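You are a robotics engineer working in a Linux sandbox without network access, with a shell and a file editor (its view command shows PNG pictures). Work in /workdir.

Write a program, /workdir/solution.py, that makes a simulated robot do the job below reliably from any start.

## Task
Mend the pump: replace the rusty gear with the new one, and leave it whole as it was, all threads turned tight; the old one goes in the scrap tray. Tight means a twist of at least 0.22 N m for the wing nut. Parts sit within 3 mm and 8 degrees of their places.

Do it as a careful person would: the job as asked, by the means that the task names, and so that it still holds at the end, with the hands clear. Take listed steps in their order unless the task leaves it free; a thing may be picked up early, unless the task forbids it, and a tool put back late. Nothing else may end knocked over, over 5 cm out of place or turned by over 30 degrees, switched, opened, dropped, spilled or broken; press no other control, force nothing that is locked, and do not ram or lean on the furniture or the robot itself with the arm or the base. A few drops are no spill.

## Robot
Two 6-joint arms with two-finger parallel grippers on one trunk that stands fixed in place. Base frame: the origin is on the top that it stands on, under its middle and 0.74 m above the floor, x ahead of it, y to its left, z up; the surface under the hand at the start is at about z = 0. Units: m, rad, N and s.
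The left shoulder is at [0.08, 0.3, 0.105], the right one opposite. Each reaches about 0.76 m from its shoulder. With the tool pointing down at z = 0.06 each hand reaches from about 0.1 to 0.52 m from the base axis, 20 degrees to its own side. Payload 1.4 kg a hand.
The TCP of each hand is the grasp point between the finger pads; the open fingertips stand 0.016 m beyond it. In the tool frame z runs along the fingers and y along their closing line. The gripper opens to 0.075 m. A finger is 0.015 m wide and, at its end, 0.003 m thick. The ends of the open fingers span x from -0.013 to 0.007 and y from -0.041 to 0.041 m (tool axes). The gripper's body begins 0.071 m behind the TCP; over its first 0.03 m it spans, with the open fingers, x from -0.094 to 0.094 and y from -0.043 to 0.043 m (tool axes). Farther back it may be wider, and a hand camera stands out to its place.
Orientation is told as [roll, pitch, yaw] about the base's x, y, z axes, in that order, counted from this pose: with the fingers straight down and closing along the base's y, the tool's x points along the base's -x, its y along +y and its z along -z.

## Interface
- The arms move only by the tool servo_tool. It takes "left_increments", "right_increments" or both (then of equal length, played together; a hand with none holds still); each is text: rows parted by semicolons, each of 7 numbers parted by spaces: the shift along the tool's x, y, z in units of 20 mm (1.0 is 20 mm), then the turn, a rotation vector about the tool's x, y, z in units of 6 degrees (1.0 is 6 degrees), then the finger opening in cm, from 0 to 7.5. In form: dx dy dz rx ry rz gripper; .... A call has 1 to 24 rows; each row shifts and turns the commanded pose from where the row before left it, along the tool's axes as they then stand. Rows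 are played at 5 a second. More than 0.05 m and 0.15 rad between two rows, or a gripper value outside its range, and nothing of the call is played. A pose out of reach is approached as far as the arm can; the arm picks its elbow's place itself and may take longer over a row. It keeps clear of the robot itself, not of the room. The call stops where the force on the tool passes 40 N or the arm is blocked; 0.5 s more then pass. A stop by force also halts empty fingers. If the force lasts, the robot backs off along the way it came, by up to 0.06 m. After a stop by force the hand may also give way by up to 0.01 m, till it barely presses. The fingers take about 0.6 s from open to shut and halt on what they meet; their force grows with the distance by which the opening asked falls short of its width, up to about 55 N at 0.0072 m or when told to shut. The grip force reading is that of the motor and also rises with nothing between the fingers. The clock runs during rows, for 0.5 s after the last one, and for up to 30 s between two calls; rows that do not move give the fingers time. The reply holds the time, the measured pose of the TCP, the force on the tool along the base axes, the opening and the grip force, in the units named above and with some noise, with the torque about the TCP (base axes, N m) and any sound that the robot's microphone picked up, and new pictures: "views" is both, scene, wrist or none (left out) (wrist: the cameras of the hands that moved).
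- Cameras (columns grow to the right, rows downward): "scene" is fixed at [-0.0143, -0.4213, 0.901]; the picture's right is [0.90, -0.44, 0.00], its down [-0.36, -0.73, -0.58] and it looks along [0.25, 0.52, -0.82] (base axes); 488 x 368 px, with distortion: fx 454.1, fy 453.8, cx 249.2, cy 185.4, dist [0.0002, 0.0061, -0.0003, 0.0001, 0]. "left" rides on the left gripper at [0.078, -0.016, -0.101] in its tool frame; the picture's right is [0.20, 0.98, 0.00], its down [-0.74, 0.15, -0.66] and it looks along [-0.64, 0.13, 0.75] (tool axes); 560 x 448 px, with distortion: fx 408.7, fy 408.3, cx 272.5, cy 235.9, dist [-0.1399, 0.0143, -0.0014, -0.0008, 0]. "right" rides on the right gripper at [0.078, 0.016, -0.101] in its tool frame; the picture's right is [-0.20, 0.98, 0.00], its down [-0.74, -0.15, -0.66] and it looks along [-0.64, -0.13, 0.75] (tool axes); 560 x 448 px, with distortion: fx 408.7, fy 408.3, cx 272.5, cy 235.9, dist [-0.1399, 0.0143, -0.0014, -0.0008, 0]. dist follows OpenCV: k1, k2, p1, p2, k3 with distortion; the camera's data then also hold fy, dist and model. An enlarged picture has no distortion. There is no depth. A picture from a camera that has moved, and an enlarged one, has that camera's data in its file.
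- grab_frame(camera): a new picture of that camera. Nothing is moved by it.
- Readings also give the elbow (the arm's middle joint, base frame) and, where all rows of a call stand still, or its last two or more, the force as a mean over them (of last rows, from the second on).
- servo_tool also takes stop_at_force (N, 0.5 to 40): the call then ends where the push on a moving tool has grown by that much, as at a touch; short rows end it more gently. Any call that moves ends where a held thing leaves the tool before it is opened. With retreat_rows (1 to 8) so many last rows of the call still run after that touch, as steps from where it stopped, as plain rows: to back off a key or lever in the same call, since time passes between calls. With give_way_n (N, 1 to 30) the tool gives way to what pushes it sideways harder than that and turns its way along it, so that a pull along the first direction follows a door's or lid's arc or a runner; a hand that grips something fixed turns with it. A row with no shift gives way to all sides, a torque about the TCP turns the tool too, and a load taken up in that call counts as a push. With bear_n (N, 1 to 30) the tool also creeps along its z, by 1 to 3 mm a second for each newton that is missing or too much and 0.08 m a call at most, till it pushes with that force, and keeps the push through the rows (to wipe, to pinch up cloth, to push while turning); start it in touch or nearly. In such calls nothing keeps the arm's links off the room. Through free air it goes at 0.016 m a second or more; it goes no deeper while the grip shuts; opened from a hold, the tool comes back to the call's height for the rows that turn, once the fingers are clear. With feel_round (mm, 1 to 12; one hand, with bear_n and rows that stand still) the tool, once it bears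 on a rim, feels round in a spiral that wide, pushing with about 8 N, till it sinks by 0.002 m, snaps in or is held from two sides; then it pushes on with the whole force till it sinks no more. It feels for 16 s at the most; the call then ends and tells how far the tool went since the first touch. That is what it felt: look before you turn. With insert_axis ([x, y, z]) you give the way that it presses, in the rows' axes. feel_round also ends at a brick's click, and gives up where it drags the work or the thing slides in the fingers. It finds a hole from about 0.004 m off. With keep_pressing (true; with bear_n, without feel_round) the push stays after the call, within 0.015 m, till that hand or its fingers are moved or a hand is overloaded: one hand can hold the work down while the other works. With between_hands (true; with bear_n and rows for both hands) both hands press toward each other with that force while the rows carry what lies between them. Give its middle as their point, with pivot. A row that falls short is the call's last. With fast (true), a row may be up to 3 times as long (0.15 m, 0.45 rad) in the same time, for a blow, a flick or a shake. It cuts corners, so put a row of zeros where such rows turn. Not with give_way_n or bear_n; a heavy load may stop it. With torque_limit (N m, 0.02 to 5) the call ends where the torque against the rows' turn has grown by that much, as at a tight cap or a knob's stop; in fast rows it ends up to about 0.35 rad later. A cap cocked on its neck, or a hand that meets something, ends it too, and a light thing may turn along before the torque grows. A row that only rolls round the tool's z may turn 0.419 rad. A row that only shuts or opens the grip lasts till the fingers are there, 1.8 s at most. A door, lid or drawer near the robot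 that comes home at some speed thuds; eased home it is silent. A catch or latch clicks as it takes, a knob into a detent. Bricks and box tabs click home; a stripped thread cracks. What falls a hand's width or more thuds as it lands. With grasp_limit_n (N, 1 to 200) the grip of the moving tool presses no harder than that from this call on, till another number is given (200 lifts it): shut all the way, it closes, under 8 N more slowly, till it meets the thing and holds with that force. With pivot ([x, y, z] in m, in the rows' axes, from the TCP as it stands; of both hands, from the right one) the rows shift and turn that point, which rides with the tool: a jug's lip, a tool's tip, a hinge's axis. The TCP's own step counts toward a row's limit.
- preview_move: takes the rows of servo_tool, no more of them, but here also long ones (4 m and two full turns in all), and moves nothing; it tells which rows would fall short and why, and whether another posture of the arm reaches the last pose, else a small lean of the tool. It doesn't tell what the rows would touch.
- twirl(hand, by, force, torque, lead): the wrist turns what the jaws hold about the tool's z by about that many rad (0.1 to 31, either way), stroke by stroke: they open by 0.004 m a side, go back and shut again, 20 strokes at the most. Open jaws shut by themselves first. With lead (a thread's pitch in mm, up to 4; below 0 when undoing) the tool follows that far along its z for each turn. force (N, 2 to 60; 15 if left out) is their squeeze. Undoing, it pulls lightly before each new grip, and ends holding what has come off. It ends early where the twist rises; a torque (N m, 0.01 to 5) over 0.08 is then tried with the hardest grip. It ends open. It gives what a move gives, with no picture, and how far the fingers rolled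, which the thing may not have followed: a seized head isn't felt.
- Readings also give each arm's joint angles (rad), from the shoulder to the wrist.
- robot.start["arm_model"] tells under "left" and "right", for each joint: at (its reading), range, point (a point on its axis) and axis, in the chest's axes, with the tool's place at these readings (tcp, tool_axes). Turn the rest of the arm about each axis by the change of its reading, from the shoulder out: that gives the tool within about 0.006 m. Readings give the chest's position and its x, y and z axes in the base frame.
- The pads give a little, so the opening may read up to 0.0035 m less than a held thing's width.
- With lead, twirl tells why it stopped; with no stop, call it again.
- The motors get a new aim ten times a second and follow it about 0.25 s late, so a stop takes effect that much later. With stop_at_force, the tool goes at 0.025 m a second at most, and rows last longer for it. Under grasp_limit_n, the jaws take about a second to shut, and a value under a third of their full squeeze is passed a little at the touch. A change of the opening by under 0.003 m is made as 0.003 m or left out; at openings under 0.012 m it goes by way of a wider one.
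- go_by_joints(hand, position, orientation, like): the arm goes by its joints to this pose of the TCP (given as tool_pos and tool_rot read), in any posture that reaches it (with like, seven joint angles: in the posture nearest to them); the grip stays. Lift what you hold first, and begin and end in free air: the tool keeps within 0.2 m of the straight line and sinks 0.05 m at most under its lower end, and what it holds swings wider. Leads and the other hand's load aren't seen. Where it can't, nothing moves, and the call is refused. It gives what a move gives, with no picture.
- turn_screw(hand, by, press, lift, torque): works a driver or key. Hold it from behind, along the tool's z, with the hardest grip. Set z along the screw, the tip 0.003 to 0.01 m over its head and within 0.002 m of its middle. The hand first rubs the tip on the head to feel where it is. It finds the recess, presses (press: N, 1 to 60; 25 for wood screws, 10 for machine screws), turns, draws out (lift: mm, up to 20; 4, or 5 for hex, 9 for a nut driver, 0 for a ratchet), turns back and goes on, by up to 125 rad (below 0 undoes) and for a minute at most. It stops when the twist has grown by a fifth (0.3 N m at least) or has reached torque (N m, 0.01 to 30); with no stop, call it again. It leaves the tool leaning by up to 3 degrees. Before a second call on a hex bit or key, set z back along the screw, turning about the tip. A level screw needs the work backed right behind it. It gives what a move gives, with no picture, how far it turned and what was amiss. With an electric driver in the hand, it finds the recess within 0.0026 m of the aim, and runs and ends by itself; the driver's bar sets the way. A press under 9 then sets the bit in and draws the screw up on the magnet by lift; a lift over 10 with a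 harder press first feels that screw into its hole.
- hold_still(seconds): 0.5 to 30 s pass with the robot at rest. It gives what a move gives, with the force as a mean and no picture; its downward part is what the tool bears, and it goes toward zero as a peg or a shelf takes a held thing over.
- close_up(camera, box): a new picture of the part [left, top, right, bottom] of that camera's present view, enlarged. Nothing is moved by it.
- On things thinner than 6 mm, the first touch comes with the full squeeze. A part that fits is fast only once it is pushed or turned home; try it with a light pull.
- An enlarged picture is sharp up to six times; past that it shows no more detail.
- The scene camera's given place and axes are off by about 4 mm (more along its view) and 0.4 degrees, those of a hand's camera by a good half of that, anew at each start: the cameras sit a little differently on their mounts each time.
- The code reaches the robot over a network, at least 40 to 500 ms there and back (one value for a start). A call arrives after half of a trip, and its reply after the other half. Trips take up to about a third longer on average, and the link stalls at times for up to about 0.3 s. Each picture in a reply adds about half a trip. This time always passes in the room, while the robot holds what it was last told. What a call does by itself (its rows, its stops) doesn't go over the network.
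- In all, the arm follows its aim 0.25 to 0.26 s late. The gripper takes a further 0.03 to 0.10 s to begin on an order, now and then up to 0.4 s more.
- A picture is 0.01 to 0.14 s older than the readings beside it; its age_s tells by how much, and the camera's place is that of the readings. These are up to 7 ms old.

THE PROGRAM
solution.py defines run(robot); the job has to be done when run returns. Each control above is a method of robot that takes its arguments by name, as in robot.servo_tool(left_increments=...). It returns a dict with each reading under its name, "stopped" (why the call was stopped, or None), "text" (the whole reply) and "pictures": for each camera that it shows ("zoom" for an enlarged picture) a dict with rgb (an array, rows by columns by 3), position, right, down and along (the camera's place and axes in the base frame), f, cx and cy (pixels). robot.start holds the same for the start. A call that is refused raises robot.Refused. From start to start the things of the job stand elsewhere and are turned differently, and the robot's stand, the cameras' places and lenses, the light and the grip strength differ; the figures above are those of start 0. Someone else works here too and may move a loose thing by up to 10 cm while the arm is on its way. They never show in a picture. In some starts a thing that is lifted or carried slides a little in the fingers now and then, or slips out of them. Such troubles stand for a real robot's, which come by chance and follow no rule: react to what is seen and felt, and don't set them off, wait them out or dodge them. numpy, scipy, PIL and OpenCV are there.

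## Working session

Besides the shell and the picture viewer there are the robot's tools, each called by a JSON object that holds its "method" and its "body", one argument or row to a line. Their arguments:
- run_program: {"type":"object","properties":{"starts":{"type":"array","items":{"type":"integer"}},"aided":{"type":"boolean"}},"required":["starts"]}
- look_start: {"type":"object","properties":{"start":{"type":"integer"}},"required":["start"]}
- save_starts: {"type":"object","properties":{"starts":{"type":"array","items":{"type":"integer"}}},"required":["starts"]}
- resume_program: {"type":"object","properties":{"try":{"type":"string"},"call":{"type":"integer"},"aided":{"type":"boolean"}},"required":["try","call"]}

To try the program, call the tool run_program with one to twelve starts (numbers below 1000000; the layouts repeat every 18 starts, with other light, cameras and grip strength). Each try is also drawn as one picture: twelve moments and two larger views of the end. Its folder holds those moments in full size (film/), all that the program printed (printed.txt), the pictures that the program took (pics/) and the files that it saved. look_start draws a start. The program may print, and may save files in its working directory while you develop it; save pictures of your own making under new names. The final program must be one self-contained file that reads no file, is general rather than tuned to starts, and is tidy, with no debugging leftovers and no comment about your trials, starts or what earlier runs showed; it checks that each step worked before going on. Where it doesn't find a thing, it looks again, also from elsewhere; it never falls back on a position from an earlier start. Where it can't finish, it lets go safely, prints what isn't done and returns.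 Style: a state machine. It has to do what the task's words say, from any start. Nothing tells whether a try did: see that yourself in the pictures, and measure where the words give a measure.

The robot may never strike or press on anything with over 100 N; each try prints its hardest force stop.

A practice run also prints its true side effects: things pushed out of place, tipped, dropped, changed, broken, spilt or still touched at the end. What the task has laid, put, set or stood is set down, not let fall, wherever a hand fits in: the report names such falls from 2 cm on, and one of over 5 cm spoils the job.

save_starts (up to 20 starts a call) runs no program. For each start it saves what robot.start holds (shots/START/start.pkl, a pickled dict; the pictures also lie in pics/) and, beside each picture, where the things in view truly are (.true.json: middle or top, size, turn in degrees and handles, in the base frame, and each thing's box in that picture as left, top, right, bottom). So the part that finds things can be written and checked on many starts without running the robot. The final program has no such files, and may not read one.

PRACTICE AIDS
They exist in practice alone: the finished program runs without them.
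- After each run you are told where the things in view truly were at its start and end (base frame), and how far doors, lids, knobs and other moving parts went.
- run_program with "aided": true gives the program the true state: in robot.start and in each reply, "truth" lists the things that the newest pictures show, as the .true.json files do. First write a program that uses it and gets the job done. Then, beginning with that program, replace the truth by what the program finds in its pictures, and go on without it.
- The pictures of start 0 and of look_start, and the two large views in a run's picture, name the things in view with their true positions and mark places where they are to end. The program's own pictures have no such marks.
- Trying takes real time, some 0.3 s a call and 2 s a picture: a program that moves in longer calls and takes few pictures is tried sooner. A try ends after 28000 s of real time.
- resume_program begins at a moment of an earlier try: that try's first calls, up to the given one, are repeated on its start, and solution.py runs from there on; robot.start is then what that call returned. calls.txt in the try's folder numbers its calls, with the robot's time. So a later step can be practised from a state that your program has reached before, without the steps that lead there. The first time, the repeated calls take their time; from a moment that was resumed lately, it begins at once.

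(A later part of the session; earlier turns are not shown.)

```bash
cd /workdir && cat src/c_models.py src/d_arm.py src/e_hand.py
```

```text
# ---------------------------------------------------------------- the things, in millimetres

TABLE, RED, BRASS, DULL_BRASS = (111, 140, 121), (150, 45, 25), (185, 145, 45), (125, 95, 30)
ALLOY, DULL_ALLOY, BLACK, IRON = (180, 180, 188), (105, 115, 112), (25, 25, 32), (62, 62, 66)
STEEL, BRIGHT, YELLOW, ORANGE = (195, 197, 203), (230, 230, 235), (205, 170, 30), (230, 170, 75)
PAPER = (225, 220, 205)
RUST, GREY, MIRRORED, HOLE = (120, 65, 20), (145, 142, 150), (95, 120, 104), (35, 40, 38)


def disc(x, y, radius, sides=24):
    angles = np.arange(sides) * 2 * np.pi / sides
    return (np.c_[np.cos(angles), np.sin(angles)] * radius * 1.004 + (x, y)) * MM


def slab(length, width, radius):
    angles = np.linspace(0, np.pi / 2, 6)
    return np.vstack([np.c_[np.cos(angles + k * np.pi / 2), np.sin(angles + k * np.pi / 2)] * radius
                      + np.multiply(signs, (length / 2 - radius, width / 2 - radius))
                      for k, signs in enumerate([(1, 1), (-1, 1), (-1, -1), (1, -1)])]) * MM


def solid(outline, z0, z1, *colours, **options):
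    return Prism(outline, z0 * MM, z1 * MM, *colours, **options)


def box(x0, x1, y0, y1):
    (x0, x1), (y0, y1) = sorted((x0, x1)), sorted((y0, y1))
    return np.array([(x1, y1), (x0, y1), (x0, y0), (x1, y0)]) * MM


# A finger's cross-sections from its tip back (tool z, x from and to, inner and outer face): as much of it as the
# hand's camera sees, and all of it.
FINGER = [(14.6, -5.1, 6.3, 0.1, 2.8), (-9.5, -25.8, 6.3, 0.4, 7.1), (-56.7, -59, 6.8, 3.7, 25.4), (-72, -60, 10, 3.7, 25.4)]
WHOLE_FINGER = [(14.6, -5.5, 6.5, 0.1, 2.8), (-9.5, -30, 7, 0.4, 7.5), (-51, -95, 8, 3, 26), (-72, -95, 10, 3, 26)]


def finger_model(opening, sections=FINGER):
    model = []
    for side in (-1, 1):
        rings = [(z, box(x0, x1, side * (opening / MM / 2 + y0), side * (opening / MM / 2 + y1)))
                 for z, x0, x1, y0, y1 in sections]
        for (z1, upper), (z0, lower), weight, spacing in zip(rings, rings[1:], (1, 1, 0), (0.5, 1.5, 9)):
            model.append(solid(lower, z0, z1, (40, 42, 42), upper=upper, weight=weight, spacing=spacing * MM))
    return model


def hide(view, model, pose, margin):
    """Mark the pixels that a model covers, and a margin round them, as hidden."""
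    mask = np.zeros(view.hidden.shape, np.uint8)
    for prism in model:
        corners = apply(inv(view.pose) @ pose, np.vstack([prism.low, prism.high]))
        if corners[:, 2].min() > 0.01:
            cv2.fillConvexPoly(mask, cv2.convexHull(np.round(view.pixels(corners)).astype(np.int32)), 1)
    view.hidden |= cv2.dilate(mask, cv2.getStructuringElement(cv2.MORPH_ELLIPSE, (2 * margin + 1,) * 2)) > 0


STUDS, DRIVE, IDLER = (-62, 62), -15, 15
STUD_TOP, PITCH, TOOTH = 103 * MM, 1.25 * MM, 36 * DEG
CASE = slab(150, 55.8, 10.5)


def mark(x, radius, z, colour=HOLE):
    """A hole, drawn as a dark spot on the face that it is in."""
    return solid(disc(x, 0, radius, 20), z, z + 0.1, colour, spacing=1.1 * MM)


def body_model():
    """What stays of the pump when it is stripped; x runs along it, from the drive gear to the idler."""
    model = [solid(slab(198.7, 88.3, 3), 0, 9.2, IRON, BLACK), solid(CASE, 9.2, 55, RED, weight=0.7),
             solid(disc(DRIVE, 0, 5.9, 16), 55, 99, (35, 36, 50), BLACK, weight=0.6)]
    model += [mark(x, 18.7, 55, (50, 12, 10)) for x in (DRIVE, IDLER)]
    for side, x in zip((-1, 1), STUDS):
        port = frame((0, 0, 25.5 * MM), turn((-side * np.pi / 2, 0, 0)))
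        model += [solid(disc(0, 0, 9.9, 6), 28, 35, BRASS, place=port, weight=0.4),
                  solid(disc(0, 0, 7.9, 12), 35, 45.4, YELLOW, place=port),
                  solid(disc(x, 0, 4, 12), 55, 101.8, (120, 110, 110), weight=0),
                  solid(disc(x, 0, 2.95, 12), 101.8, STUD_TOP / MM, BRIGHT, spacing=0.8 * MM)]
        model += [solid(disc(88.1 * side, y, 4.8, 12), 9.2, 15, STEEL) for y in (-32, 32)]
    return model


def gear_model(*colours, **options):
    fine = dict(spacing=1.2 * MM, **options)
    tooth = np.array([(10.5, -2), (14, -2.35), (17.6, -0.8), (17.6, 0.8), (14, 2.35), (10.5, 2)]) * MM
    return [solid(disc(0, 0, 11.2, 20), 20, 37.8, *colours, **fine), solid(disc(0, 0, 5.9, 16), 0, 63.3, *colours, **fine),
            solid(disc(0, 0, 5.9, 16), 63.3, 65, *colours, upper=disc(0, 0, 4.7, 16), **fine),
            *(solid(tooth, 20, 37.8, *colours, place=flat(0, 0, 0, k * TOOTH), **fine) for k in range(10))]


def plate_model():
    return [solid(CASE, 0, 8, ORANGE, DULL_BRASS), *(mark(x, 5.1, 8) for x in STUDS), *(mark(x, 6.6, 8) for x in (DRIVE, IDLER))]


def cover_model():
    return [solid(CASE, 0, 22, ALLOY, DULL_ALLOY), solid(disc(IDLER, 0, 11.5), 22, 27, ALLOY, weight=0),
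            solid(disc(DRIVE, 0, 11.9), 22, 26.4, BLACK, weight=1.5), *(mark(x, 4.5, 22) for x in STUDS)]


def ring(outer, inner, *rest, **options):
    sector = np.vstack([disc(0, 0, outer)[:3], disc(0, 0, inner)[[2, 0]]])
    return [solid(sector, *rest, place=flat(0, 0, 0, k * 30 * DEG), **options) for k in range(12)]


def washer_model(*colours, **options):
    return ring(11.05, 4.7, 1, 7, *colours, spacing=0.8 * MM, **options)


def nut_model():
    wing, brass = np.array([(8, 0.2), (18.6, 12.8), (18.4, 18.9), (11.8, 20.1), (6.7, 8.4)]) * MM, (150, 118, 35)
    fine = dict(spacing=MM, stress=(0.6, 1.2, 1.2))
    return ring(8, 3.8, 0.5, 9.1, brass, **fine) + [
        solid(wing, -1.75, 1.75, brass, place=frame(R=about_z(yaw) @ turn((np.pi / 2, 0, 0))), **fine) for yaw in (0, np.pi)]


def tray_model():
    walls = [box(side * 71, side * 75, -54, 54) for side in (-1, 1)] + [box(-74, 74, side * 51, side * 55) for side in (-1, 1)]
    return [solid(box(-72, 72, -52, 52), 0, 4, YELLOW, weight=0), *(solid(wall, 0, 35, YELLOW, spacing=2.5 * MM) for wall in walls)]


def leaflet_model():
    board = solid(box(-210, 210, -96, -92), 0, 265, PAPER, upper=box(-210, 210, 40, 44), spacing=6 * MM)
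    return [board, solid(box(-210, 210, -92, 96), 0, 3, (150, 150, 145), weight=0)]


def shell(model, spacing):
    """Points all over a model, about that far apart or as far as those of its own edges."""
    points = []
    for prism in model:
        step = max(spacing, prism.spacing)
        high, low = (np.vstack([rim[::round(step / prism.spacing)], corners[::-(-len(corners) // 8)]])
                     for rim, corners in zip(prism.rims, (prism.high, prism.low)))
        points += [np.linspace(low, high, int(norm(high[0] - low[0]) / step / 1.5) + 2),
                   np.linspace(high, high.mean(0), 4)[1:, ::2], np.linspace(low, low.mean(0), 4)[1:, ::2]]
    return np.vstack([group.reshape(-1, 3) for group in points])


@functools.lru_cache(maxsize=None)
def hand_shell(opening):
    """Points on what of a hand may touch something: fingers, body, camera and wrist."""
    fingers = finger_model(opening, WHOLE_FINGER)
    blocks = [solid(box(-96, 10, -45, 45), -110, -70, BLACK), solid(box(58, 97, -36, 36), -125, -82, BLACK)]
    return np.vstack([shell(fingers[::3], 4 * MM), shell(fingers[1::3] + fingers[2::3], 6 * MM), shell(blocks, 10 * MM),
                      shell([solid(box(-100, 40, -50, 50), -220, -110, BLACK)], 20 * MM)])


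# ---------------------------------------------------------------- the arms

class Chain:
    """Kinematics of one arm (a swivel, three parallel hinges, a side hinge and a roll) from its description."""

    def __init__(self, start, hand):
        model, chest = start['arm_model'][hand], np.array(start['chest position'])
        self.joints = [i for i, axis in enumerate(model['axis']) if norm(axis) > 0.5]
        self.rest, self.limits = np.array(model['at'])[self.joints], np.array(model['range'])[self.joints]
        self.points, self.axes = np.array(model['point'])[self.joints] + chest, unit(model['axis'])[self.joints]
        u, _, v = np.linalg.svd(np.array(model['tool_axes']).T)
        self.tool = frame(model['tcp'] + chest, u @ v)
        askew = np.arcsin(self.axes[5] @ self.axes[3]) * np.sign(np.cross(self.axes[5], self.axes[4]) @ self.axes[3])
        square = nudged(np.eye(4), np.r_[0, 0, 0, self.axes[4] * askew], self.points[4])
        self.axes[5], self.points[5] = square[:3, :3] @ self.axes[5], apply(square, self.points[5])
        self.tool, self.rest[4] = square @ self.tool, self.rest[4] + askew
        self.base = self.points[0] * (1, 1, 0)
        self.wrist = self.points[5] + self.axes[5] * ((self.points[4] - self.points[5]) @ self.axes[5])
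        side = self.axes[4] * np.sign(self.axes[4, 0])
        self.wrist_axes = np.array([side, self.axes[1], np.cross(side, self.axes[1])]).T

    def forward(self, q):
        """The tool's pose, its Jacobian and the joints' places."""
        R, t, axes, points = np.eye(3), np.zeros(3), [], []
        for axis, point, angle in zip(self.axes, self.points, q - self.rest):
            axes.append(R @ axis)
            points.append(R @ point + t)
            step = turn(axis * angle)
            t, R = t + R @ (point - step @ point), R @ step
        pose, axes, points = frame(t, R) @ self.tool, np.array(axes), np.array(points)
        return pose, np.vstack([np.cross(axes, pose[:3, 3] - points).T, axes.T]), points

    def bearing(self, point):
        return float(np.arctan2(point[1] - self.base[1], point[0] - self.base[0]))

    def in_plane(self, point):
        return complex(norm((point - self.base)[:2]), point[2])

    def solve(self, pose):
        """Joint angles for a pose, elbow up and whatever the limits; None if it is too far away."""
        move = pose @ inv(self.tool)
        wrist = apply(move, self.wrist)
        swivel = self.bearing(wrist) - self.bearing(self.wrist)
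        R = self.wrist_axes.T @ about_z(-swivel) @ move[:3, :3] @ self.wrist_axes
        pitch, side, roll = np.arctan2(R[0, 2], R[2, 2]), np.arcsin(np.clip(-R[1, 2], -1, 1)), np.arctan2(R[1, 0], R[1, 1])
        shoulder, elbow, hinge = (self.in_plane(point) for point in self.points[1:4])
        upper, fore = elbow - shoulder, hinge - elbow
        span = self.in_plane(wrist) - (self.in_plane(self.wrist) - hinge) * np.exp(-1j * pitch) - shoulder
        cosine = (abs(upper) ** 2 + abs(span) ** 2 - abs(fore) ** 2) / (2 * abs(upper) * abs(span))
        if abs(cosine) > 0.995:
            return None
        lifted = abs(upper) * np.exp(1j * (np.angle(span) + np.arccos(cosine)))
        first, second = np.angle(upper / lifted), np.angle(fore / (span - lifted))
        signs = np.sign([self.axes[0, 2], 1, 1, 1, self.axes[4, 0], self.axes[5, 2]])
        return self.rest + signs * (swivel, first, second - first, pitch - second, side, roll)

    def slack(self, q):
        """How far the tightest joint is from its end, in rad; below 0 if out of reach."""
        return -1.0 if q is None else float(np.minimum(q - self.limits[:, 0], self.limits[:, 1] - q).min())

    def room(self, pose):
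        return self.slack(self.solve(pose))


def tool_pose(position, yaw, lean=0.0):
    """Fingers down and turned by yaw; lean tips them away from the hand's camera."""
    return frame(position, about_z(yaw) @ turn((0, -lean, 0)) @ FINGERS_DOWN)


def measure_mount(picture, tool, opening):
    """Where a hand's camera truly sits in the tool frame, from the fingers' outline in its picture."""
    view, fingers = View(picture), finger_model(opening)
    view.pose = inv(tool) @ view.pose
    view.hidden[int(0.83 * view.height):] = True
    start, _ = slide(view, fingers, np.eye(4), 9 * MM)
    fit = refine(view, fingers, start, spread(3, 0.2), reaches=(14, 8, 4, 2.5, 2.5), prior=np.eye(4))
    return inv(fit.pose) @ view.pose, fit.score


WIDE, PADS, ROOM = 75 * MM, (0, 0, 11 * MM), 0.05


class Hand:
    """An arm with its gripper and camera. It takes and gives true poses, and learns what its readings are off by.

    errors holds six joint offsets, a shift of the base, a shift of the tool, and what is left at this posture.
    """
    LOCAL = spread(0.9, 0.3)

    def __init__(self, robot, side):
        self.robot, self.side = robot, side
        self.chain = Chain(robot.start, side)
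        self.errors, self.read = np.zeros(18), None
        self.note(robot.start)
        self.aim, self.trim, self.sag, self.opening = self.read, np.zeros(6), 0.0, min(self.width, WIDE)
        self.mount, self.mount_score = measure_mount(robot.start['pictures'][side], self.read, self.width)
        roots = np.diag(np.r_[np.multiply((1, 0.9, 0.7, 2.2, 1.7, 3), DEG), np.multiply((8, 8, 3, 1.3, 1, 1), MM), np.zeros(6)])
        roots[6:9, :6] = -self.slopes()[:3, :6] @ roots[:6, :6]
        self.doubt = roots @ roots.T
        self.doubt[12:, 12:] = self.LOCAL
        self.errors[8:10] = -2 * MM, -1.9 * MM

    def note(self, reply):
        def value(name):
            return np.array(reply[self.side + '_' + name])
        before = self.read
        self.read = frame(value('tool_pos'), Rotation.from_euler('xyz', value('tool_rot')).as_matrix() @ FINGERS_DOWN)
        self.angles = self.chain.solve(self.read)
        if self.angles is None:
            self.angles = value('joint angles')[self.chain.joints]
        self.width, self.force, self.torque = float(value('width')), value('force'), value('ft_torque')
        self.stopped, self.picture = reply.get('stopped'), reply.get('pictures', {}).get(self.side)
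        self.touched = "on the row's line" in (self.stopped or '')
        if before is not None:
            way = gap(before, self.read)
            kept = 0.9 * np.exp(-norm(way[:3]) / 0.15 - norm(way[3:]) / 1.5)
            self.errors[12:] *= kept
            self.doubt[12:] *= kept
            self.doubt[:, 12:] *= kept
            self.doubt[12:, 12:] += (1 - kept ** 2) * self.LOCAL

    def pose_at(self, angles):
        T = self.chain.forward(angles + self.errors[:6])[0]
        T = shifted(T, self.errors[6:9] + T[:3, :3] @ self.errors[9:12])
        return nudged(T, self.errors[12:], T[:3, 3])

    @property
    def pose(self):
        return self.pose_at(self.angles)

    @property
    def aimed(self):
        """The joint angles that the arm was last sent to."""
        angles = self.chain.solve(nudged(self.aim, -self.trim, self.aim[:3, 3]))
        return self.angles if angles is None else angles

    @property
    def goal(self):
        return self.pose_at(self.aimed)

    def angles_for(self, pose):
        T = nudged(pose, -self.errors[12:], pose[:3, 3])
        angles = self.chain.solve(shifted(T, -self.errors[6:9] - T[:3, :3] @ self.errors[9:12]))
        return None if angles is None else angles - self.errors[:6]

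    def room(self, *poses):
        """How far the joints stay from their ends at all these poses; below 0 if one is out of reach."""
        return min(self.chain.slack(self.angles_for(pose)) for pose in poses)

    def within_reach(self, pose, lean=28, inward=0.3, room=ROOM, pivot=PADS):
        """This pose or else one that leans outward, and then is drawn in, as little as will do; None if none does."""
        outward = unit((pose[:3, 3] - self.chain.base) * (1, 1, 0))
        changes = [(angle, inward and max(angle - 20, 0) * 5 * MM) for angle in range(lean)]
        for angle, drawn in changes + [(lean, drawn) for drawn in np.arange(0.04, inward, 0.012)]:
            other = nudged(pose, np.r_[-outward * drawn, np.cross(outward, UP) * angle * DEG], apply(pose, pivot))
            if self.room(other) >= room:
                return other
        return None

    def facing(self, point, yaw, distance):
        """A pose from which the camera has a point well in view, that far beyond the fingers."""
        ahead = np.array([-0.25, 0, 1]) * distance
        pose = tool_pose(point, yaw) @ frame(-ahead)
        eased = self.within_reach(pose, pivot=ahead)
        return pose if eased is None else eased

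    def withdrawn(self, angles, height, reach=np.inf):
        """This posture with the tool raised to at least that height and drawn in to at most that reach."""
        pose = self.pose_at(angles)
        out = (pose[:3, 3] - self.chain.base) * (1, 1, 0)
        shift = UP * max(height - pose[2, 3], 0) - unit(out) * max(norm(out) - reach, 0)
        other = self.within_reach(shifted(pose, shift)) if norm(shift) > 4 * MM else None
        return angles if other is None else self.angles_for(other)

    def posture(self, bearing, reach, height, roll, lean):
        """Joint angles from the tool's place round the arm's foot; the angles, in degrees, count outward."""
        bearing, roll = np.multiply((bearing, roll), np.sign(self.chain.base[1]) * DEG)
        R = about_z(bearing) @ turn((0, -lean * DEG, 0)) @ about_z(roll) @ FINGERS_DOWN
        return self.chain.solve(frame(self.chain.base + about_z(bearing) @ (reach, 0, height), R))

    def slopes(self):
        """How the true pose changes with the errors."""
        T, jacobian, _ = self.chain.forward(self.angles + self.errors[:6])
        return np.hstack([jacobian, np.eye(6)[:, :3], np.vstack([T[:3, :3], np.zeros((3, 3))]), np.eye(6)])

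    def snapshot(self):
        """The camera's present picture with the readings that go with it."""
        if self.picture is None:
            self.picture = self.robot.grab_frame(camera=self.side)['pictures'][self.side]
        return self.picture, self.angles, self.width

    def view(self, snapshot=None):
        picture, angles, width = snapshot or self.snapshot()
        view, pose = View(picture), self.pose_at(angles)
        view.pose = pose @ self.mount
        view.hidden[int(0.83 * view.height):] = True
        hide(view, finger_model(width), pose, 4)
        return view

    def sight(self, model, pose, others=()):
        """Correct the errors by a look at something whose pose is known; tells whether it was seen."""
        view, slopes, here = self.view(), self.slopes(), self.pose
        doubt = slopes @ self.doubt @ slopes.T
        middle = np.mean([prism.middle for prism in model], 0)
        span = 3 * np.sqrt(np.trace(doubt[:3, :3]) + np.trace(doubt[3:, 3:]) * norm(apply(pose, middle) - here[:3, 3]) ** 2)
        start, _ = slide(view, model, pose, span + 3 * MM, others, middle)
        fit = refine(view, model, start, doubt, apply(inv(pose), here[:3, 3]), others, (12, 8, 5, 3, 2.5), pose)
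        if fit.score < 0.38 or fit.edges < 60:
            return False
        gain = self.doubt @ slopes.T @ np.linalg.inv(doubt)
        self.errors += gain @ gap(here, pose @ inv(fit.pose) @ here)
        self.doubt += gain @ (fit.doubt - doubt) @ gain.T
        return True

    def play(self, steps, look=False, **options):
        """Play steps of (joint angles, opening); None keeps either as it is. Tells why it stopped, if it did."""
        for first in range(0, len(steps), 24):
            aims, rows = [self.aim], []
            for angles, opening in steps[first:first + 24]:
                aim = aims[-1] if angles is None else self.chain.forward(angles)[0]
                aims.append(aim if angles is None else nudged(aim, self.trim, aim[:3, 3]))
                self.opening = self.opening if opening is None else float(np.clip(opening, 0, WIDE))
                move = inv(aims[-2]) @ aims[-1]
                rows.append(np.r_[move[:3, 3] / 0.02, turn_vector(move[:3, :3]) / (6 * DEG), self.opening * 100])
            options[self.side + '_increments'] = ';'.join(' '.join('%.5f' % value for value in row) for row in rows)
            if look and first + 24 >= len(steps):
                options['views'] = 'wrist'
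            reply = self.robot.servo_tool(**options)
            self.note(reply)
            self.aim = aims[-1]
            if self.touched:
                way = unit(aims[-1][:3, 3] - aims[0][:3, 3])
                self.aim = min(aims, key=lambda aim: norm(gap(aim, self.read) * (1, 1, 1, 0.1, 0.1, 0.1)))
                self.aim = shifted(self.aim, way * (way @ (self.read - self.aim)[:3, 3]))
            elif self.stopped or 'feel_round' in options or 'out of reach' in reply['text']:
                self.aim = self.read
            if self.stopped:
                break
        return self.stopped

    def steps(self, poses, opening=None):
        """Steps through these poses, each brought within the joints' ranges."""
        steps = []
        for pose in poses:
            eased = self.within_reach(pose, 10, 0, ROOM / 2)
            angles = self.angles_for(pose if eased is None else eased)
            if angles is not None:
                steps.append((np.clip(angles, self.chain.limits[:, 0] + 0.02, self.chain.limits[:, 1] - 0.02), opening))
        return steps

    def line(self, start, end, stride=25 * MM, angle=0.1):
        way = gap(start, end)
        count = int(np.ceil(max(norm(way[:3]) / stride, norm(way[3:]) / angle, 1)))
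        return [blend(start, end, (i + 1) / count) for i in range(count)]

    def sweep(self, start, end):
        """Joint angles for rows that go evenly from one posture to another."""
        count = 1
        while True:
            way = np.linspace(start, end, count + 1)
            poses = [self.chain.forward(angles)[0] for angles in way]
            moves = np.array([gap(a, b) for a, b in zip(poses, poses[1:])])
            excess = max(np.linalg.norm(moves[:, :3], axis=1).max() / 0.032, np.linalg.norm(moves[:, 3:], axis=1).max() / 0.12)
            if excess <= 1:
                return list(way[1:])
            count = int(count * excess) + 1

    def move(self, pose, opening=None, stride=25 * MM, **options):
        return self.play(self.steps(self.line(self.goal, pose, stride), opening), **options)

    def settle(self, pose, within=0.8 * MM, tries=3):
        """In free air: go to a pose close by, and aim off for what the soft joints leave undone."""
        for _ in range(tries):
            miss = gap(self.pose, pose)
            if norm(miss[:3]) < within and norm(miss[3:]) < within / 0.08:
                break
            goal = self.goal
            self.trim = self.trim + gap(self.pose, goal)
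            self.play(self.steps(self.line(goal, pose)))

    def press(self, pose, force):
        """Go straight toward a pose till something is in the way; tells how far short of it the tool stays.

        The joints' friction feels like a touch too, so a touch counts only if a harder push gains nothing.
        """
        way, short = unit((pose - self.pose)[:3, 3]), np.inf
        for push in force + np.array([0, 4, 4, 5, 6, 7]):
            self.move(pose, stride=2.5 * MM, stop_at_force=float(push))
            before, short = short, way @ (pose - self.pose)[:3, 3]
            if not self.touched or before - short < 1.2 * MM:
                break
        return short

    def relax(self):
        """Stop pushing up or down."""
        return self.move(shifted(self.goal, UP * (self.pose - self.goal)[2, 3]))

    def bear(self, sag):
        """Allow for a load that pulls the arm down by so much, and bends it in a way not yet seen."""
        self.doubt[12:, 12:] += self.LOCAL * abs(sag - self.sag) / (5 * MM)
        self.trim, self.sag = self.trim + np.r_[UP * (sag - self.sag), 0, 0, 0], sag

    def regain(self):
        """In free air: if the arm stands far from its aim, take where it stands for the aim."""
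        miss = gap(self.read, self.aim)
        if norm(miss[:3]) > 12 * MM or norm(miss[3:]) > 2 * DEG:
            self.aim, self.trim = self.read, np.zeros(6)

    def grip(self, opening, rows=2, **options):
        return self.play([(None, opening)] * rows, **options)
```

```bash
cd /workdir && cat src/f_things.py src/g_bench.py
```

```text
# ---------------------------------------------------------------- finding things

CELL = 2.5 * MM
GRID = np.stack(np.meshgrid(np.arange(-0.2, 0.75, CELL), np.arange(-0.7, 0.7, CELL), [0.0], indexing='ij'), -1)[:, :, 0]


def cells(points):
    index = np.round((np.asarray(points)[..., :2] - GRID[0, 0, :2]) / CELL).astype(int)
    return np.clip(index[..., 0], 0, GRID.shape[0] - 1), np.clip(index[..., 1], 0, GRID.shape[1] - 1)


def grown(grid, margin):
    size = 2 * max(round(margin / CELL), 1) + 1
    return cv2.dilate(grid.astype(np.float32), cv2.getStructuringElement(cv2.MORPH_ELLIPSE, (size, size)))


def depth_in(mask):
    """How far each cell lies within a mask."""
    return cv2.distanceTransform(mask.astype(np.uint8), cv2.DIST_L2, 5) * CELL


def is_table(tones):
    green, warm = np.moveaxis(tones[..., 1:] - tone(TABLE)[1:], -1, 0)
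    return (green < 0.075) & (green > -0.2) & (np.abs(warm) < 0.13) & (green - warm < 0.085) & (tones[..., 0] > 3.9)


def unfold(view, z, others):
    """The picture laid out on the level at height z, without its colour cast, and which cells it shows there."""
    view = copy.copy(view)
    view.hidden = view.hidden.copy()
    for model, pose in others:
        hide(view, model, pose, 2)
    points = apply(inv(view.pose), GRID + UP * z)
    pixels = view.pixels(points)
    seen = view.shows(pixels) & (points[..., 2] > 0.6 * np.linalg.norm(points, axis=-1))
    tones = view.sample(pixels, 0.8)
    sample = view.smoothed[0.8][::4, ::4].reshape(-1, 3)
    table = sample[(np.abs(sample[:, 1] - sample[:, 2] + 0.2) < 0.11) & (np.abs(sample[:, 2]) < 0.2) & (sample[:, 0] > 4.4)]
    return tones - (np.median(table, 0) - tone(TABLE) if len(table) > 200 else 0), seen


class Thing:
    """Something to be found in pictures. Its pose is None while it is not known where it is.

    looks: its colour from above, the size and height of that patch in mm, and the turn after which it looks alike.
    rests: the ways in which it can lie on the table, each with such a turn and the model for it.
    """

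    def __init__(self, name, model, looks, rests=()):
        colour, size, level, self.period = looks
        self.name, self.colour, self.size, self.level = name, tone(colour), size * MM, level * MM
        self.model, self.rests = model, list(rests) or [(np.eye(4), self.period, model)]
        self.shell = shell(model, 5 * MM)
        self.middle = (self.shell.min(0) + self.shell.max(0)) / 2
        self.pose = self.last_pose = None

    def rest_at(self, pose):
        return min(self.rests, key=lambda rest: abs(rest[0][2, 2] - pose[2, 2]))

    def model_at(self, pose):
        return self.rest_at(pose)[2]

    def resting(self, pose, floor=0.0):
        """The pose like this one in which it rests on a level floor."""
        rest = self.rest_at(pose)[0]
        yaw = np.arctan2(pose[1, 2], pose[0, 2]) if abs(rest[2, 2]) < 0.5 else yaw_of(pose @ inv(rest))
        level = flat(0, 0, floor, yaw) @ rest
        return shifted(level, (apply(pose, self.middle) - apply(level, self.middle)) * (1, 1, 0))

    def shown_by(self, fit):
        return fit.score > 0.34 and fit.evidence > 14 and fit.edges >= 25 + min(self.size / MM * 0.85, 102)

    def spot(self, view, pose, others, span, turns=(0.0,), doubt=spread((6, 6, 1.5), (0.8, 0.8, 8))):
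        """Fit it within span of this pose, and turned about the vertical by about one of the turns."""
        model, centre = self.model_at(pose), apply(pose, self.middle)
        tries = [slide(view, model, nudged(pose, np.r_[0, 0, 0, UP * angle], centre), span, others, self.middle, np.eye(3)[:2])
                 for angle in turns]
        fits = [refine(view, model, start, doubt, self.middle, others, (8, 5, 3, 2.5))
                for start, _ in sorted(tries, key=lambda found: -found[1])[:2]]
        return max(fits, key=lambda fit: fit.score + fit.holds + self.shown_by(fit))

    def leads(self, views, others, likely, most):
        """Views and places where its colour shows in a patch of its size, the most telling first."""
        leads, tolerance = [], np.abs(self.colour) * (0, 0.3, 0.3) + (0.7, 0.2, 0.2)
        for view in views:
            tones, seen = unfold(view, self.level, others)
            like = np.exp(-(((tones - self.colour) / tolerance) ** 2).sum(-1)) * seen * ~is_table(tones)
            like = cv2.resize(like.astype(np.float32), None, fx=0.5, fy=0.5, interpolation=cv2.INTER_AREA)
            near, wide = (cv2.GaussianBlur(like, (0, 0), share * self.size / CELL) for share in (0.15, 0.4))
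            patches = cv2.resize(near - 2 * wide, seen.shape[::-1]) * likely
            for _ in range(most):
                peak = np.unravel_index(np.argmax(patches), patches.shape)
                leads.append((patches[peak], view, GRID[peak]))
                patches[np.linalg.norm(GRID - GRID[peak], axis=-1) < 0.8 * self.size] = 0
        return [(view, place) for strength, view, place in sorted(leads, key=lambda lead: -lead[0])[:most] if strength > 0.01]

    def seek(self, views, others, likely=1.0, **options):
        """Its pose on the table as these views show it, or None. The place that most edges speak for wins."""
        fits, best = [], None
        for view, place in self.leads(views, others, likely, 8):
            for rest, period, _ in self.rests:
                pose = shifted(rest, (place - apply(rest, self.middle)) * (1, 1, 0))
                turns = np.arange(0, max(period, DEG) - 1e-6, 12 * DEG)
                fits.append(self.spot(view, pose, others, 0.3 * self.size + 8 * MM, turns, **options))
            fits = list(filter(self.shown_by, fits))
            best = max(fits, key=lambda fit: fit.evidence + self.backing(fit, fits), default=None)
            if best and best.score > 0.42 and self.backing(best, fits) > 60:
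                break
        return best and best.pose

    def backing(self, fit, fits):
        """The evidence of all those fits that agree with this one."""
        return sum(other.evidence for other in fits
                   if norm((other.pose - fit.pose)[:3, 3]) < 12 * MM and norm((other.pose - fit.pose)[:3, 2]) < 0.3)


class Hold:
    """A way to grip a part, in mm: its thickness between the pads, the opening to get at it, the height on the
    part at which the pads touch, and how far the fingertips go beyond that."""

    def __init__(self, thickness, opening, height, depth=3.6):
        self.thickness, self.opening, self.height = thickness * MM, opening * MM, height * MM
        self.touch = np.array([0, 0, FINGER[0][0] - depth]) * MM
        self.shut = self.thickness - 7 * MM

    def grip(self, spin, lean):
        """The tool's pose in the part's frame."""
        height = self.height + 6 * MM * abs(np.sin(lean)) * (abs(lean) < 30 * DEG)
        return tool_pose((0, 0, height), spin, lean) @ frame(-self.touch)

    def squared(self, grip):
        """A grip as it is once the pads have centred the part and lie flat on it."""
        touch, closing = apply(grip, self.touch), unit(grip[:3, 1] * (1, 1, 0))
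        return nudged(grip, np.r_[-closing * (touch @ closing), turn_vector(swing(grip[:3, 1], closing))], touch)


class Part(Thing):
    """A part of the pump. Its place is 'pump', 'table', 'tray' or 'hand'.

    seat, in mm: x and z of its foot on the pump, the height at which it first meets the pump, and that at which it
    is clear of it. holds: the first is for the upright part, the others for the lying one. sag: how far its weight
    pulls the arm down, in mm.
    """

    def __init__(self, name, model, looks, seat, holds, rests=(), sag=0):
        super().__init__(name, model, looks, rests)
        x, z, self.entry, self.clear = np.multiply(seat, MM)
        self.seat, self.holds, self.sag = flat(x, 0, z), holds, sag * MM
        self.round = self.period < 1
        self.spins = self.period > 0 and np.ptp(self.shell[:, 0]) < 50 * MM
        self.place = 'pump'

    def model_at(self, pose):
        return super().model_at(pose) if self.place == 'table' or lies(pose) else self.model

    def grips(self, pose):
        """Holds and grips that come from above and close along a level line, each with its kind."""
        if lies(pose):
            holds, spins = self.holds[1:], np.arctan2(pose[2, 1], pose[2, 0]) / DEG + np.array([0, 180])
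            leans = [sign * lean for lean in (50, 55, 60, 70, 80, 90) for sign in (-1, 1)]
        else:
            holds, spins = self.holds[:1], range(0, 360, 15 if self.round else 180)
            leans = (0, 3, 6, 9, 12, 16, 20, 25, -5, -10)
        for hold, spin, lean in itertools.product(holds, spins, leans):
            grip = hold.grip(spin * DEG, lean * DEG)
            if (pose @ grip)[2, 2] < -0.5:
                yield (hold, lean, self.round or spin), hold, grip


# ---------------------------------------------------------------- the bench: what is where, and how to move it

class Relief:
    """How high things stand over the table, grown by several margins."""
    MARGINS = np.array([2, 4, 8, 14, 22]) * MM

    def __init__(self, heights):
        self.bare = depth_in(heights == 0)
        self.levels = np.stack([grown(heights, margin) + margin for margin in self.MARGINS], -1)
        self.levels[..., -1] = np.maximum(self.levels[..., -1], 42 * MM)

    def clearance(self, points):
        """The widest margin that these points keep; 0 if they keep none."""
        return np.r_[0, self.MARGINS][(points[:, 2:] > self.levels[cells(points)]).all(0).sum()]


class Move:
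    """One part to be taken by a hand with a grip and put on the pump, on the table or in the tray."""

    def __init__(self, part, hand, hold, grip):
        self.part, self.hand, self.hold, self.grip = part, hand, hold, grip
        self.place, self.rest, self.onward = 'table', np.eye(4), hand
        self.goal, self.cost = None, np.inf


class Bench:
    def __init__(self, hands):
        self.hands = hands
        upright, lying = np.eye(4), frame((0, 0, 16.9 * MM), turn((0, np.pi / 2, 0)) @ about_z(TOOTH / 2))
        gear = (IDLER, 17.4, 37.4, 63), [Hold(12, 22, 53), Hold(12, 25, 54, 6), Hold(35, 52, 29, 9)]
        rusty, bright = gear_model(RUST, (75, 38, 12)), gear_model(GREY, MIRRORED, stress=(0.7, 1.5, 1.5), mirrors=True)
        self.old = Part('rusty gear', rusty, (RUST, 34, 32, TOOTH), *gear, [(upright, TOOTH, rusty), (lying, 2 * np.pi, rusty)])
        self.new = Part('new gear', bright, (GREY, 34, 32, TOOTH), *gear,
                        [(upright, TOOTH, bright), (lying, 2 * np.pi, gear_model((140, 135, 137), stress=(0.25, 3, 2)))])
        self.plate = Part('wear plate', plate_model(), (ORANGE, 100, 8, np.pi), (0, 55, 103, 109), [Hold(56, 75, 6.8)], sag=4)
        self.cover = Part('cover', cover_model(), (ALLOY, 100, 22, 2 * np.pi), (0, 63, 103, 109), [Hold(56, 75, 9)], sag=5)
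        glossy = [(upright, 0, washer_model((45, 42, 58), (25, 25, 30), stress=(0.7, 1.9, 1.5)))]
        self.washers = [Part('washer', washer_model(BLACK), ((35, 37, 48), 22, 6, 0), (x, 85, 103, 109), [Hold(22, 40, 6.8)], glossy)
                        for x in STUDS]
        self.nuts = [Part('wing nut', nut_model(), (BRASS, 24, 10, np.pi), (x, 93, 103, 109), [Hold(16, 48, 7)]) for x in STUDS]
        self.new.place = 'table'
        self.stack = [self.plate, self.cover, *self.washers, *self.nuts]
        self.parts = [self.old, self.new, *self.stack]
        self.tight = set()
        self.tray = Thing('scrap tray', tray_model(), (YELLOW, 120, 20, np.pi))
        self.casing = body_model()
        self.pump = Thing('pump', self.landmark(), (RED, 110, 35, 2 * np.pi))
        self.leaflet = Thing('leaflet', leaflet_model(), (PAPER, 260, 130, 2 * np.pi))
        self.mesh = 0.0
        self.free = np.zeros(GRID.shape[:2], bool)

    def firm(self):
        """The parts on the pump that look the same each time."""
        return [part for part in (self.plate, self.cover, *self.washers) if part.place == 'pump' and not self.proud(part)]

    def proud(self, part):
        """Whether a part on the pump stands higher than its seat."""
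        return part.pose is not None and (part.pose - part.seat)[2, 3] > 3 * MM

    def landmark(self):
        return self.casing + [prism.moved(part.seat) for part in self.firm() for prism in part.model]

    def bodies(self, *without):
        """Models and poses of all that is known."""
        known = [(thing.model_at(thing.pose), thing.pose) for thing in (self.leaflet, self.tray, *self.parts)
                 if thing.pose is not None and thing not in without]
        return known + ([] if self.pump in without or self.pump.pose is None else [(self.casing, self.pump.pose)])

    def seat(self, part):
        return self.pump.pose @ part.seat

    def sight(self, hand):
        """Set a hand's errors right by its view of the pump."""
        return hand.sight(self.landmark(), self.pump.pose, self.bodies(self.pump, *self.firm()))

    def note_table(self, view):
        tones, seen = unfold(view, 0, self.bodies())
        self.free |= seen & is_table(tones)

    def spot_on_pump(self, part, view):
        """Fit a part over its seat, at whatever height and turn it has there."""
        others, seat, tries = [(model, shifted(pose, -UP * 2 * MM)) for model, pose in self.bodies(part)], self.seat(part), []
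        turns = np.arange(0, part.period, 12 * DEG) if part.spins else [0.0]
        for angle, height in itertools.product(turns, np.arange(0, part.entry - seat[2, 3], 7 * MM)):
            poses = [seat @ flat(0, 0, height + z * MM, angle) for z in range(-3, 4)]
            tries += zip(Outline(view, part.model, poses[3], others, 260).scores(poses, 2), poses)
        starts = [pose for _, pose in sorted(tries, key=lambda found: -found[0])[:2]] + [part.pose] * (part.place == 'pump')
        fits = [refine(view, part.model, start, spread((0.7, 0.7, 2), (0.5, 0.5, 8)), part.middle, others, (8, 5, 3, 2.5))
                for start in starts]
        return max((fit for fit in fits if (fit.pose - seat)[2, 3] > -2 * MM), key=lambda fit: fit.evidence,
                   default=Fit(seat, 0.0, 0, np.eye(6)))

    def find(self, thing, views, doubted=()):
        """Look for a thing: on its seat if it was last near that, else on open table and not at the doubted places."""
        likely = 0.15 + 0.85 * (thing is self.tray or depth_in(grown(self.free, 15 * MM) > 0) > 15 * MM)
        if thing.last_pose is not None:
            likely = likely + (np.linalg.norm(GRID - thing.last_pose[:3, 3] * (1, 1, 0), axis=-1) < 0.13)
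            if thing is not self.tray and norm((thing.last_pose - self.seat(thing))[:2, 3]) < 50 * MM:
                fit = max((self.spot_on_pump(thing, view) for view in views), key=lambda fit: fit.evidence)
                if thing.shown_by(fit):
                    thing.pose, thing.place = flat(*self.seat(thing)[:2, 3], fit.pose[2, 3], yaw_of(fit.pose)), 'pump'
                    return True
        if thing is self.old and any(map(self.shows_scrap, views)):
            thing.pose, thing.place = shifted(self.tray.pose, UP * 4 * MM), 'tray'
            return True
        for place in doubted:
            likely = likely * (np.linalg.norm(GRID - place * (1, 1, 0), axis=-1) > 30 * MM)
        thing.pose = thing.seek(views, self.bodies(thing), likely)
        if thing.pose is None:
            return False
        if thing.last_pose is not None and thing.period == np.pi and (thing.pose[:3, 0] @ thing.last_pose[:3, 0]) < 0:
            thing.pose = thing.pose @ flat(0, 0, 0, np.pi)
        return True

    def shows_scrap(self, view):
        """Whether there is a patch of rust in the tray."""
        if self.tray.pose is None:
            return False
        tones, seen = unfold(view, 30 * MM, self.bodies(self.tray, self.old))
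        inside = (np.abs(apply(inv(self.tray.pose), GRID)[..., :2]) < (0.07, 0.05)).all(-1)
        return (seen & inside & (np.abs(tones - self.old.colour) < (0.9, 0.1, 0.3)).all(-1)).sum() * CELL ** 2 > (18 * MM) ** 2

    def find_leaflet(self, views):
        """The leaflet is tall and easily brushed. Look for it behind the pump, where it faces the robot."""
        front = self.pump.pose @ flat(0, 0, 0, np.pi * (self.pump.pose[:3, 1] @ self.pump.pose[:3, 3] < 0))
        fits = [self.leaflet.spot(view, front @ flat(aside, 0.25), self.bodies(self.leaflet), 0.07, np.arange(-20, 21, 4) * DEG,
                                  spread((15, 15, 3), (1, 1, 5))) for view in views for aside in (-0.1, 0, 0.1)]
        fit = max(fits, key=lambda fit: fit.evidence)
        self.leaflet.pose = fit.pose if fit.score > 0.36 and fit.edges > 150 else None

    def heights(self, bodies):
        heights = np.zeros(GRID.shape[:2], np.float32)
        solids = []
        for prism, pose in [(prism, pose) for model, pose in bodies for prism in model]:
            low, high = apply(pose, prism.low), apply(pose, prism.high)
            rings = np.linspace(low, high, int(norm((high - low).mean(0)[:2]) / (8 * MM)) + 2)
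            solids += [np.vstack(pair) for pair in zip(rings, rings[1:])]
        for corners in sorted(solids, key=lambda corners: corners[:, 2].max()):
            outline = cv2.convexHull(np.stack(cells(corners)[::-1], -1).astype(np.int32))
            cv2.fillConvexPoly(heights, outline, float(corners[:, 2].max()))
        return heights

    def relief(self, *without):
        """Known things as they are. Where the table was never seen, something stands that is taller the wider it is."""
        standing = [part for part in self.parts if part.place == 'hand']
        self.free |= grown(self.heights(self.bodies(*standing)), 12 * MM) > 0
        depth = depth_in(grown(depth_in(~self.free) > 10 * MM, 15 * MM) > 0)
        robot = [([solid(disc(0, 0, 48), 0, 80, BLACK), solid(disc(0, 0, 30), 0, 500, BLACK)], np.eye(4))]
        robot += [([solid(disc(0, 0, 60), 0, 130, BLACK)], frame(hand.chain.base)) for hand in self.hands]
        unknown = np.where(depth > 0, np.clip(2.2 * depth - 30 * MM, 30 * MM, 0.3), 0)
        return Relief(np.maximum(self.heights(self.bodies(*without, *standing) + robot), unknown))

    # ---- planning

    def way_out(self, move, pose, place):
        """The tool's poses from where a part stands at that place till it is clear of it."""
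        part = move.part
        rise = {'pump': part.clear + 3 * MM - pose[2, 3], 'tray': 45 * MM, 'table': 25 * MM}[place]
        poses = [pose @ move.grip, shifted(pose, UP * (rise + part.sag)) @ move.grip]
        if place == 'pump' and part in self.nuts:
            first = move.hand.chain.bearing(pose[:3, 3]) - heading(poses[0])
            poses[1:] = [nudged(poses[0], np.r_[UP * z, UP * (first + angle * DEG)], pose[:3, 3])
                         for angle, z in ((-90, 8 * MM), (-45, 8 * MM), (0, 8 * MM), (45, 8 * MM), (90, rise))]
            eased = [move.hand.within_reach(pose, 9, 0) for pose in poses]
            poses = [pose if other is None else other for pose, other in zip(poses, eased)]
        return poses

    def strain(self, move, pose, place, relief):
        """How awkward it is to take or put a part at this pose; inf if it can't be done."""
        poses, points = self.way_out(move, pose, place), hand_shell(move.hold.opening)
        angles, points = move.hand.angles_for(poses[0]), apply(poses[0], points)
        if move.part.place == 'hand':
            points[:, 2] = np.maximum(points[:, 2], pose[2, 3] + 3 * MM)
        if move.hand.chain.slack(angles) < ROOM or not relief.clearance(points):
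            return np.inf
        room, roomy = move.hand.room(*poses), relief.clearance(points + UP * (points[:, 2:] < 45 * MM) * 22 * MM)
        lean = np.pi - min(map(tilt_of, poses))
        return np.inf if room < ROOM else 0.04 / room + 3 * lean + 0.2 * angles[5] ** 2 + 5 * MM / max(roomy, MM)

    def strain_to_stand(self, pose, relief):
        """How awkward it is to take the new gear, lying so, with a grip that can stand it up."""
        return min(9, *(self.strain(Move(self.new, hand, hold, grip), pose, 'table', relief)
                        for hand in self.hands for _, hold, grip in self.new.grips(pose) if grip[2, 2] < -0.4))

    def spots(self, move, relief):
        """Places for a part, each with its cost, the cheapest first."""
        part = move.part
        if move.place == 'pump':
            return [(0.0, self.seat(part)[:3, 3])]
        if move.place == 'tray':
            return [(abs(x) * 10, apply(self.tray.pose, (x, 0, 4 * MM))) for x in (0, -0.025, 0.025)]
        points = GRID[::8, ::8][relief.bare[::8, ::8] > 28 * MM + np.ptp(part.shell[:, 1]) / 2]
        costs = 2 * np.linalg.norm(points - part.pose[:3, 3] * (1, 1, 0), axis=1)
        for hand in (move.hand, move.onward):
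            out = points - hand.chain.base
            costs += 8 * np.maximum(np.abs(np.linalg.norm(out, axis=1) - 0.28) - 0.06, 0) + 20 * np.maximum(0.06 - out[:, 0], 0)
        return [(costs[i], points[i]) for i in np.argsort(costs)[:60]]

    def poses_at(self, move, point):
        """A part's poses at a point that leave the hand turned this way or that."""
        part, bearing = move.part, move.hand.chain.bearing(point)
        facing = bearing - heading(move.rest @ move.grip)
        if move.place != 'pump':
            yaws = facing + np.arange(-105, 106, 35) * DEG
        elif part in self.nuts:
            yaws = [facing + np.pi / 2]
        elif part.round:
            yaws = facing + np.arange(-108, 109, 18) * DEG
            yaws = self.meshing(yaws) if part is self.new else yaws
        else:
            yaws = [yaw_of(self.pump.pose)]
        return [frame(point, about_z(yaw)) @ move.rest for yaw in yaws]

    def meshing(self, yaw):
        """The nearest turn at which the new gear's teeth stand as the old one's did."""
        return yaw + wrap(self.mesh - yaw, TOOTH)

    def aim(self, move, relief):
        """Choose where a move is to end; tells whether there is such a place."""
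        move.goal, move.cost, found = None, np.inf, 0
        for cost, point in self.spots(move, relief):
            poses = [pose for pose in self.poses_at(move, point)
                     if move.place != 'table' or relief.bare[cells(apply(pose, move.part.shell))].min() > 26 * MM]
            costs = [cost + self.strain(move, pose, move.place, relief) for pose in poses]
            if move.part is self.new and lies(move.rest):
                costs = [cost + (cost < move.cost and self.strain_to_stand(pose, relief)) for cost, pose in zip(costs, poses)]
            if min(costs, default=np.inf) < move.cost:
                move.goal, move.cost = poses[int(np.argmin(costs))], min(costs)
            found += move.goal is not None
            if found > 5:
                break
        return move.goal is not None

    def picks(self, part, relief):
        """The easiest move of each kind that takes a part from where it is, with its cost."""
        picks = {}
        for hand, (kind, hold, grip) in itertools.product(self.hands, part.grips(part.pose)):
            move = Move(part, hand, hold, grip)
            cost = self.strain(move, part.pose, part.place, relief)
            if cost < picks.get((hand, kind), (np.inf,))[0]:
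                points = apply(grip, hand_shell(hold.thickness + 2 * MM))
                if all(prism.clearance(points).min() > 0 for prism in part.model):
                    picks[hand, kind] = cost, move
        return sorted(picks.values(), key=lambda pick: pick[0])

    def plan(self, part, place):
        """The least awkward move that brings a part to a place or, where none does, nearer to it by way of the table."""
        relief, upright = self.relief(part), np.eye(4)
        picks = self.picks(part, relief)
        if place == 'tight' and picks:
            picks[0][1].place = place
            return picks[0][1]
        as_it_is = shifted(part.pose, -apply(part.pose, part.middle) * (1, 1, 0)) if lies(part.pose) else upright
        ways = [(place, as_it_is)] if place == 'tray' or not lies(part.pose) else []
        ways += [('table', upright)] + [('table', as_it_is)] * lies(part.pose)
        target = (self.tray.pose if place == 'tray' else self.seat(part))[:3, 3]
        for way, rest in ways:
            best, least = None, np.inf
            for cost, move in picks:
                move.place, move.rest = way, rest
                if way != place:
                    move.onward = min(self.hands, key=lambda hand: norm(target - hand.chain.base))
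                if cost < least - 0.3 and (rest @ move.grip)[2, 2] < -0.4 and self.aim(move, relief) and cost + move.cost < least:
                    best, least = move, cost + move.cost
            if best:
                return best
        return None


class Route:
    """The search for a short way that leaves room for a hand; points lie on the hand and on what it holds."""
    DEAREST, GIRTH = 25.0, 0.12

    def __init__(self, hand, relief, points):
        self.hand, self.relief, self.points = hand, relief, points

    def kept(self, angles):
        return max(self.relief.clearance(apply(self.hand.pose_at(angles), self.points)), 0.5 * MM)

    def stops(self, angles, other):
        """Postures by which to leave or reach this one: above it, beside it, and drawn back with either roll."""
        hand, pose = self.hand, self.hand.pose_at(angles)
        shifts = [UP * z for z in (15, 35, 60, 100)]
        shifts += [about_z(yaw * DEG) @ (45, 0, z) for yaw in range(0, 360, 45) for z in (0, 35)]
        poses = [hand.within_reach(shifted(pose, shift * MM), inward=0) for shift in shifts]
        drawn = [hand.withdrawn(angles, height, reach) for height in (0.12, 0.17, 0.22) for reach in (np.inf, 0.27, 0.17)]
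        drawn += [np.r_[posture[:5], other[5]] for posture in drawn]
        return [hand.angles_for(pose) for pose in poses if pose is not None] + drawn

    def leg(self, start, end):
        """The cost of going evenly between two postures, and rows for it: the less room, the dearer and slower."""
        share, cost, rows = 0.0, 0.0, []
        while share < 1 and cost < self.DEAREST:
            angles = start + (end - start) * share
            speed, spin = np.linalg.norm((self.hand.chain.forward(angles)[1] @ (end - start)).reshape(2, 3), axis=1) + 1e-9
            kept, length = self.kept(angles), speed + self.GIRTH * spin
            step = min(max(1.2 * kept, 3 * MM) / length, 0.12 / spin, 1.000001 - share)
            share, cost = share + step, cost + step * length * (Relief.MARGINS[-1] / kept) ** 2
            rows.append(start + (end - start) * min(share, 1))
        return cost + 0.02, rows + [end]

    def rows(self, end):
        """Joint angles for the rows that lead to this posture; None if there is no way."""
        stops = [self.hand.aimed, end]
        for stop in self.stops(*stops) + self.stops(*stops[::-1]):
            if self.kept(stop) > 3 * MM and min(norm(stop - other) for other in stops) > 0.02:
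                stops.append(stop)
        poses = np.array([self.hand.pose_at(stop) for stop in stops])
        cramp = np.array([2 * Relief.MARGINS[-1] ** 2 / self.kept(stop) for stop in stops]) - 0.03
        lengths = cdist(poses[:, :3, 3], poses[:, :3, 3]) + self.GIRTH * cdist(stops, stops, 'chebyshev')
        costs, legs = 1.3 * lengths + cramp + cramp[:, None], {}
        while True:
            totals, before = dijkstra(costs, indices=0, return_predecessors=True)
            if totals[1] >= self.DEAREST:
                return None
            way = [(before[1], 1)]
            while way[0][0] != 0:
                way.insert(0, (before[way[0][0]], way[0][0]))
            if all(leg in legs for leg in way):
                return [angles for leg in way for angles in legs[leg]]
            for a, b in set(way) - set(legs):
                costs[a, b], legs[a, b] = self.leg(stops[a], stops[b])
```

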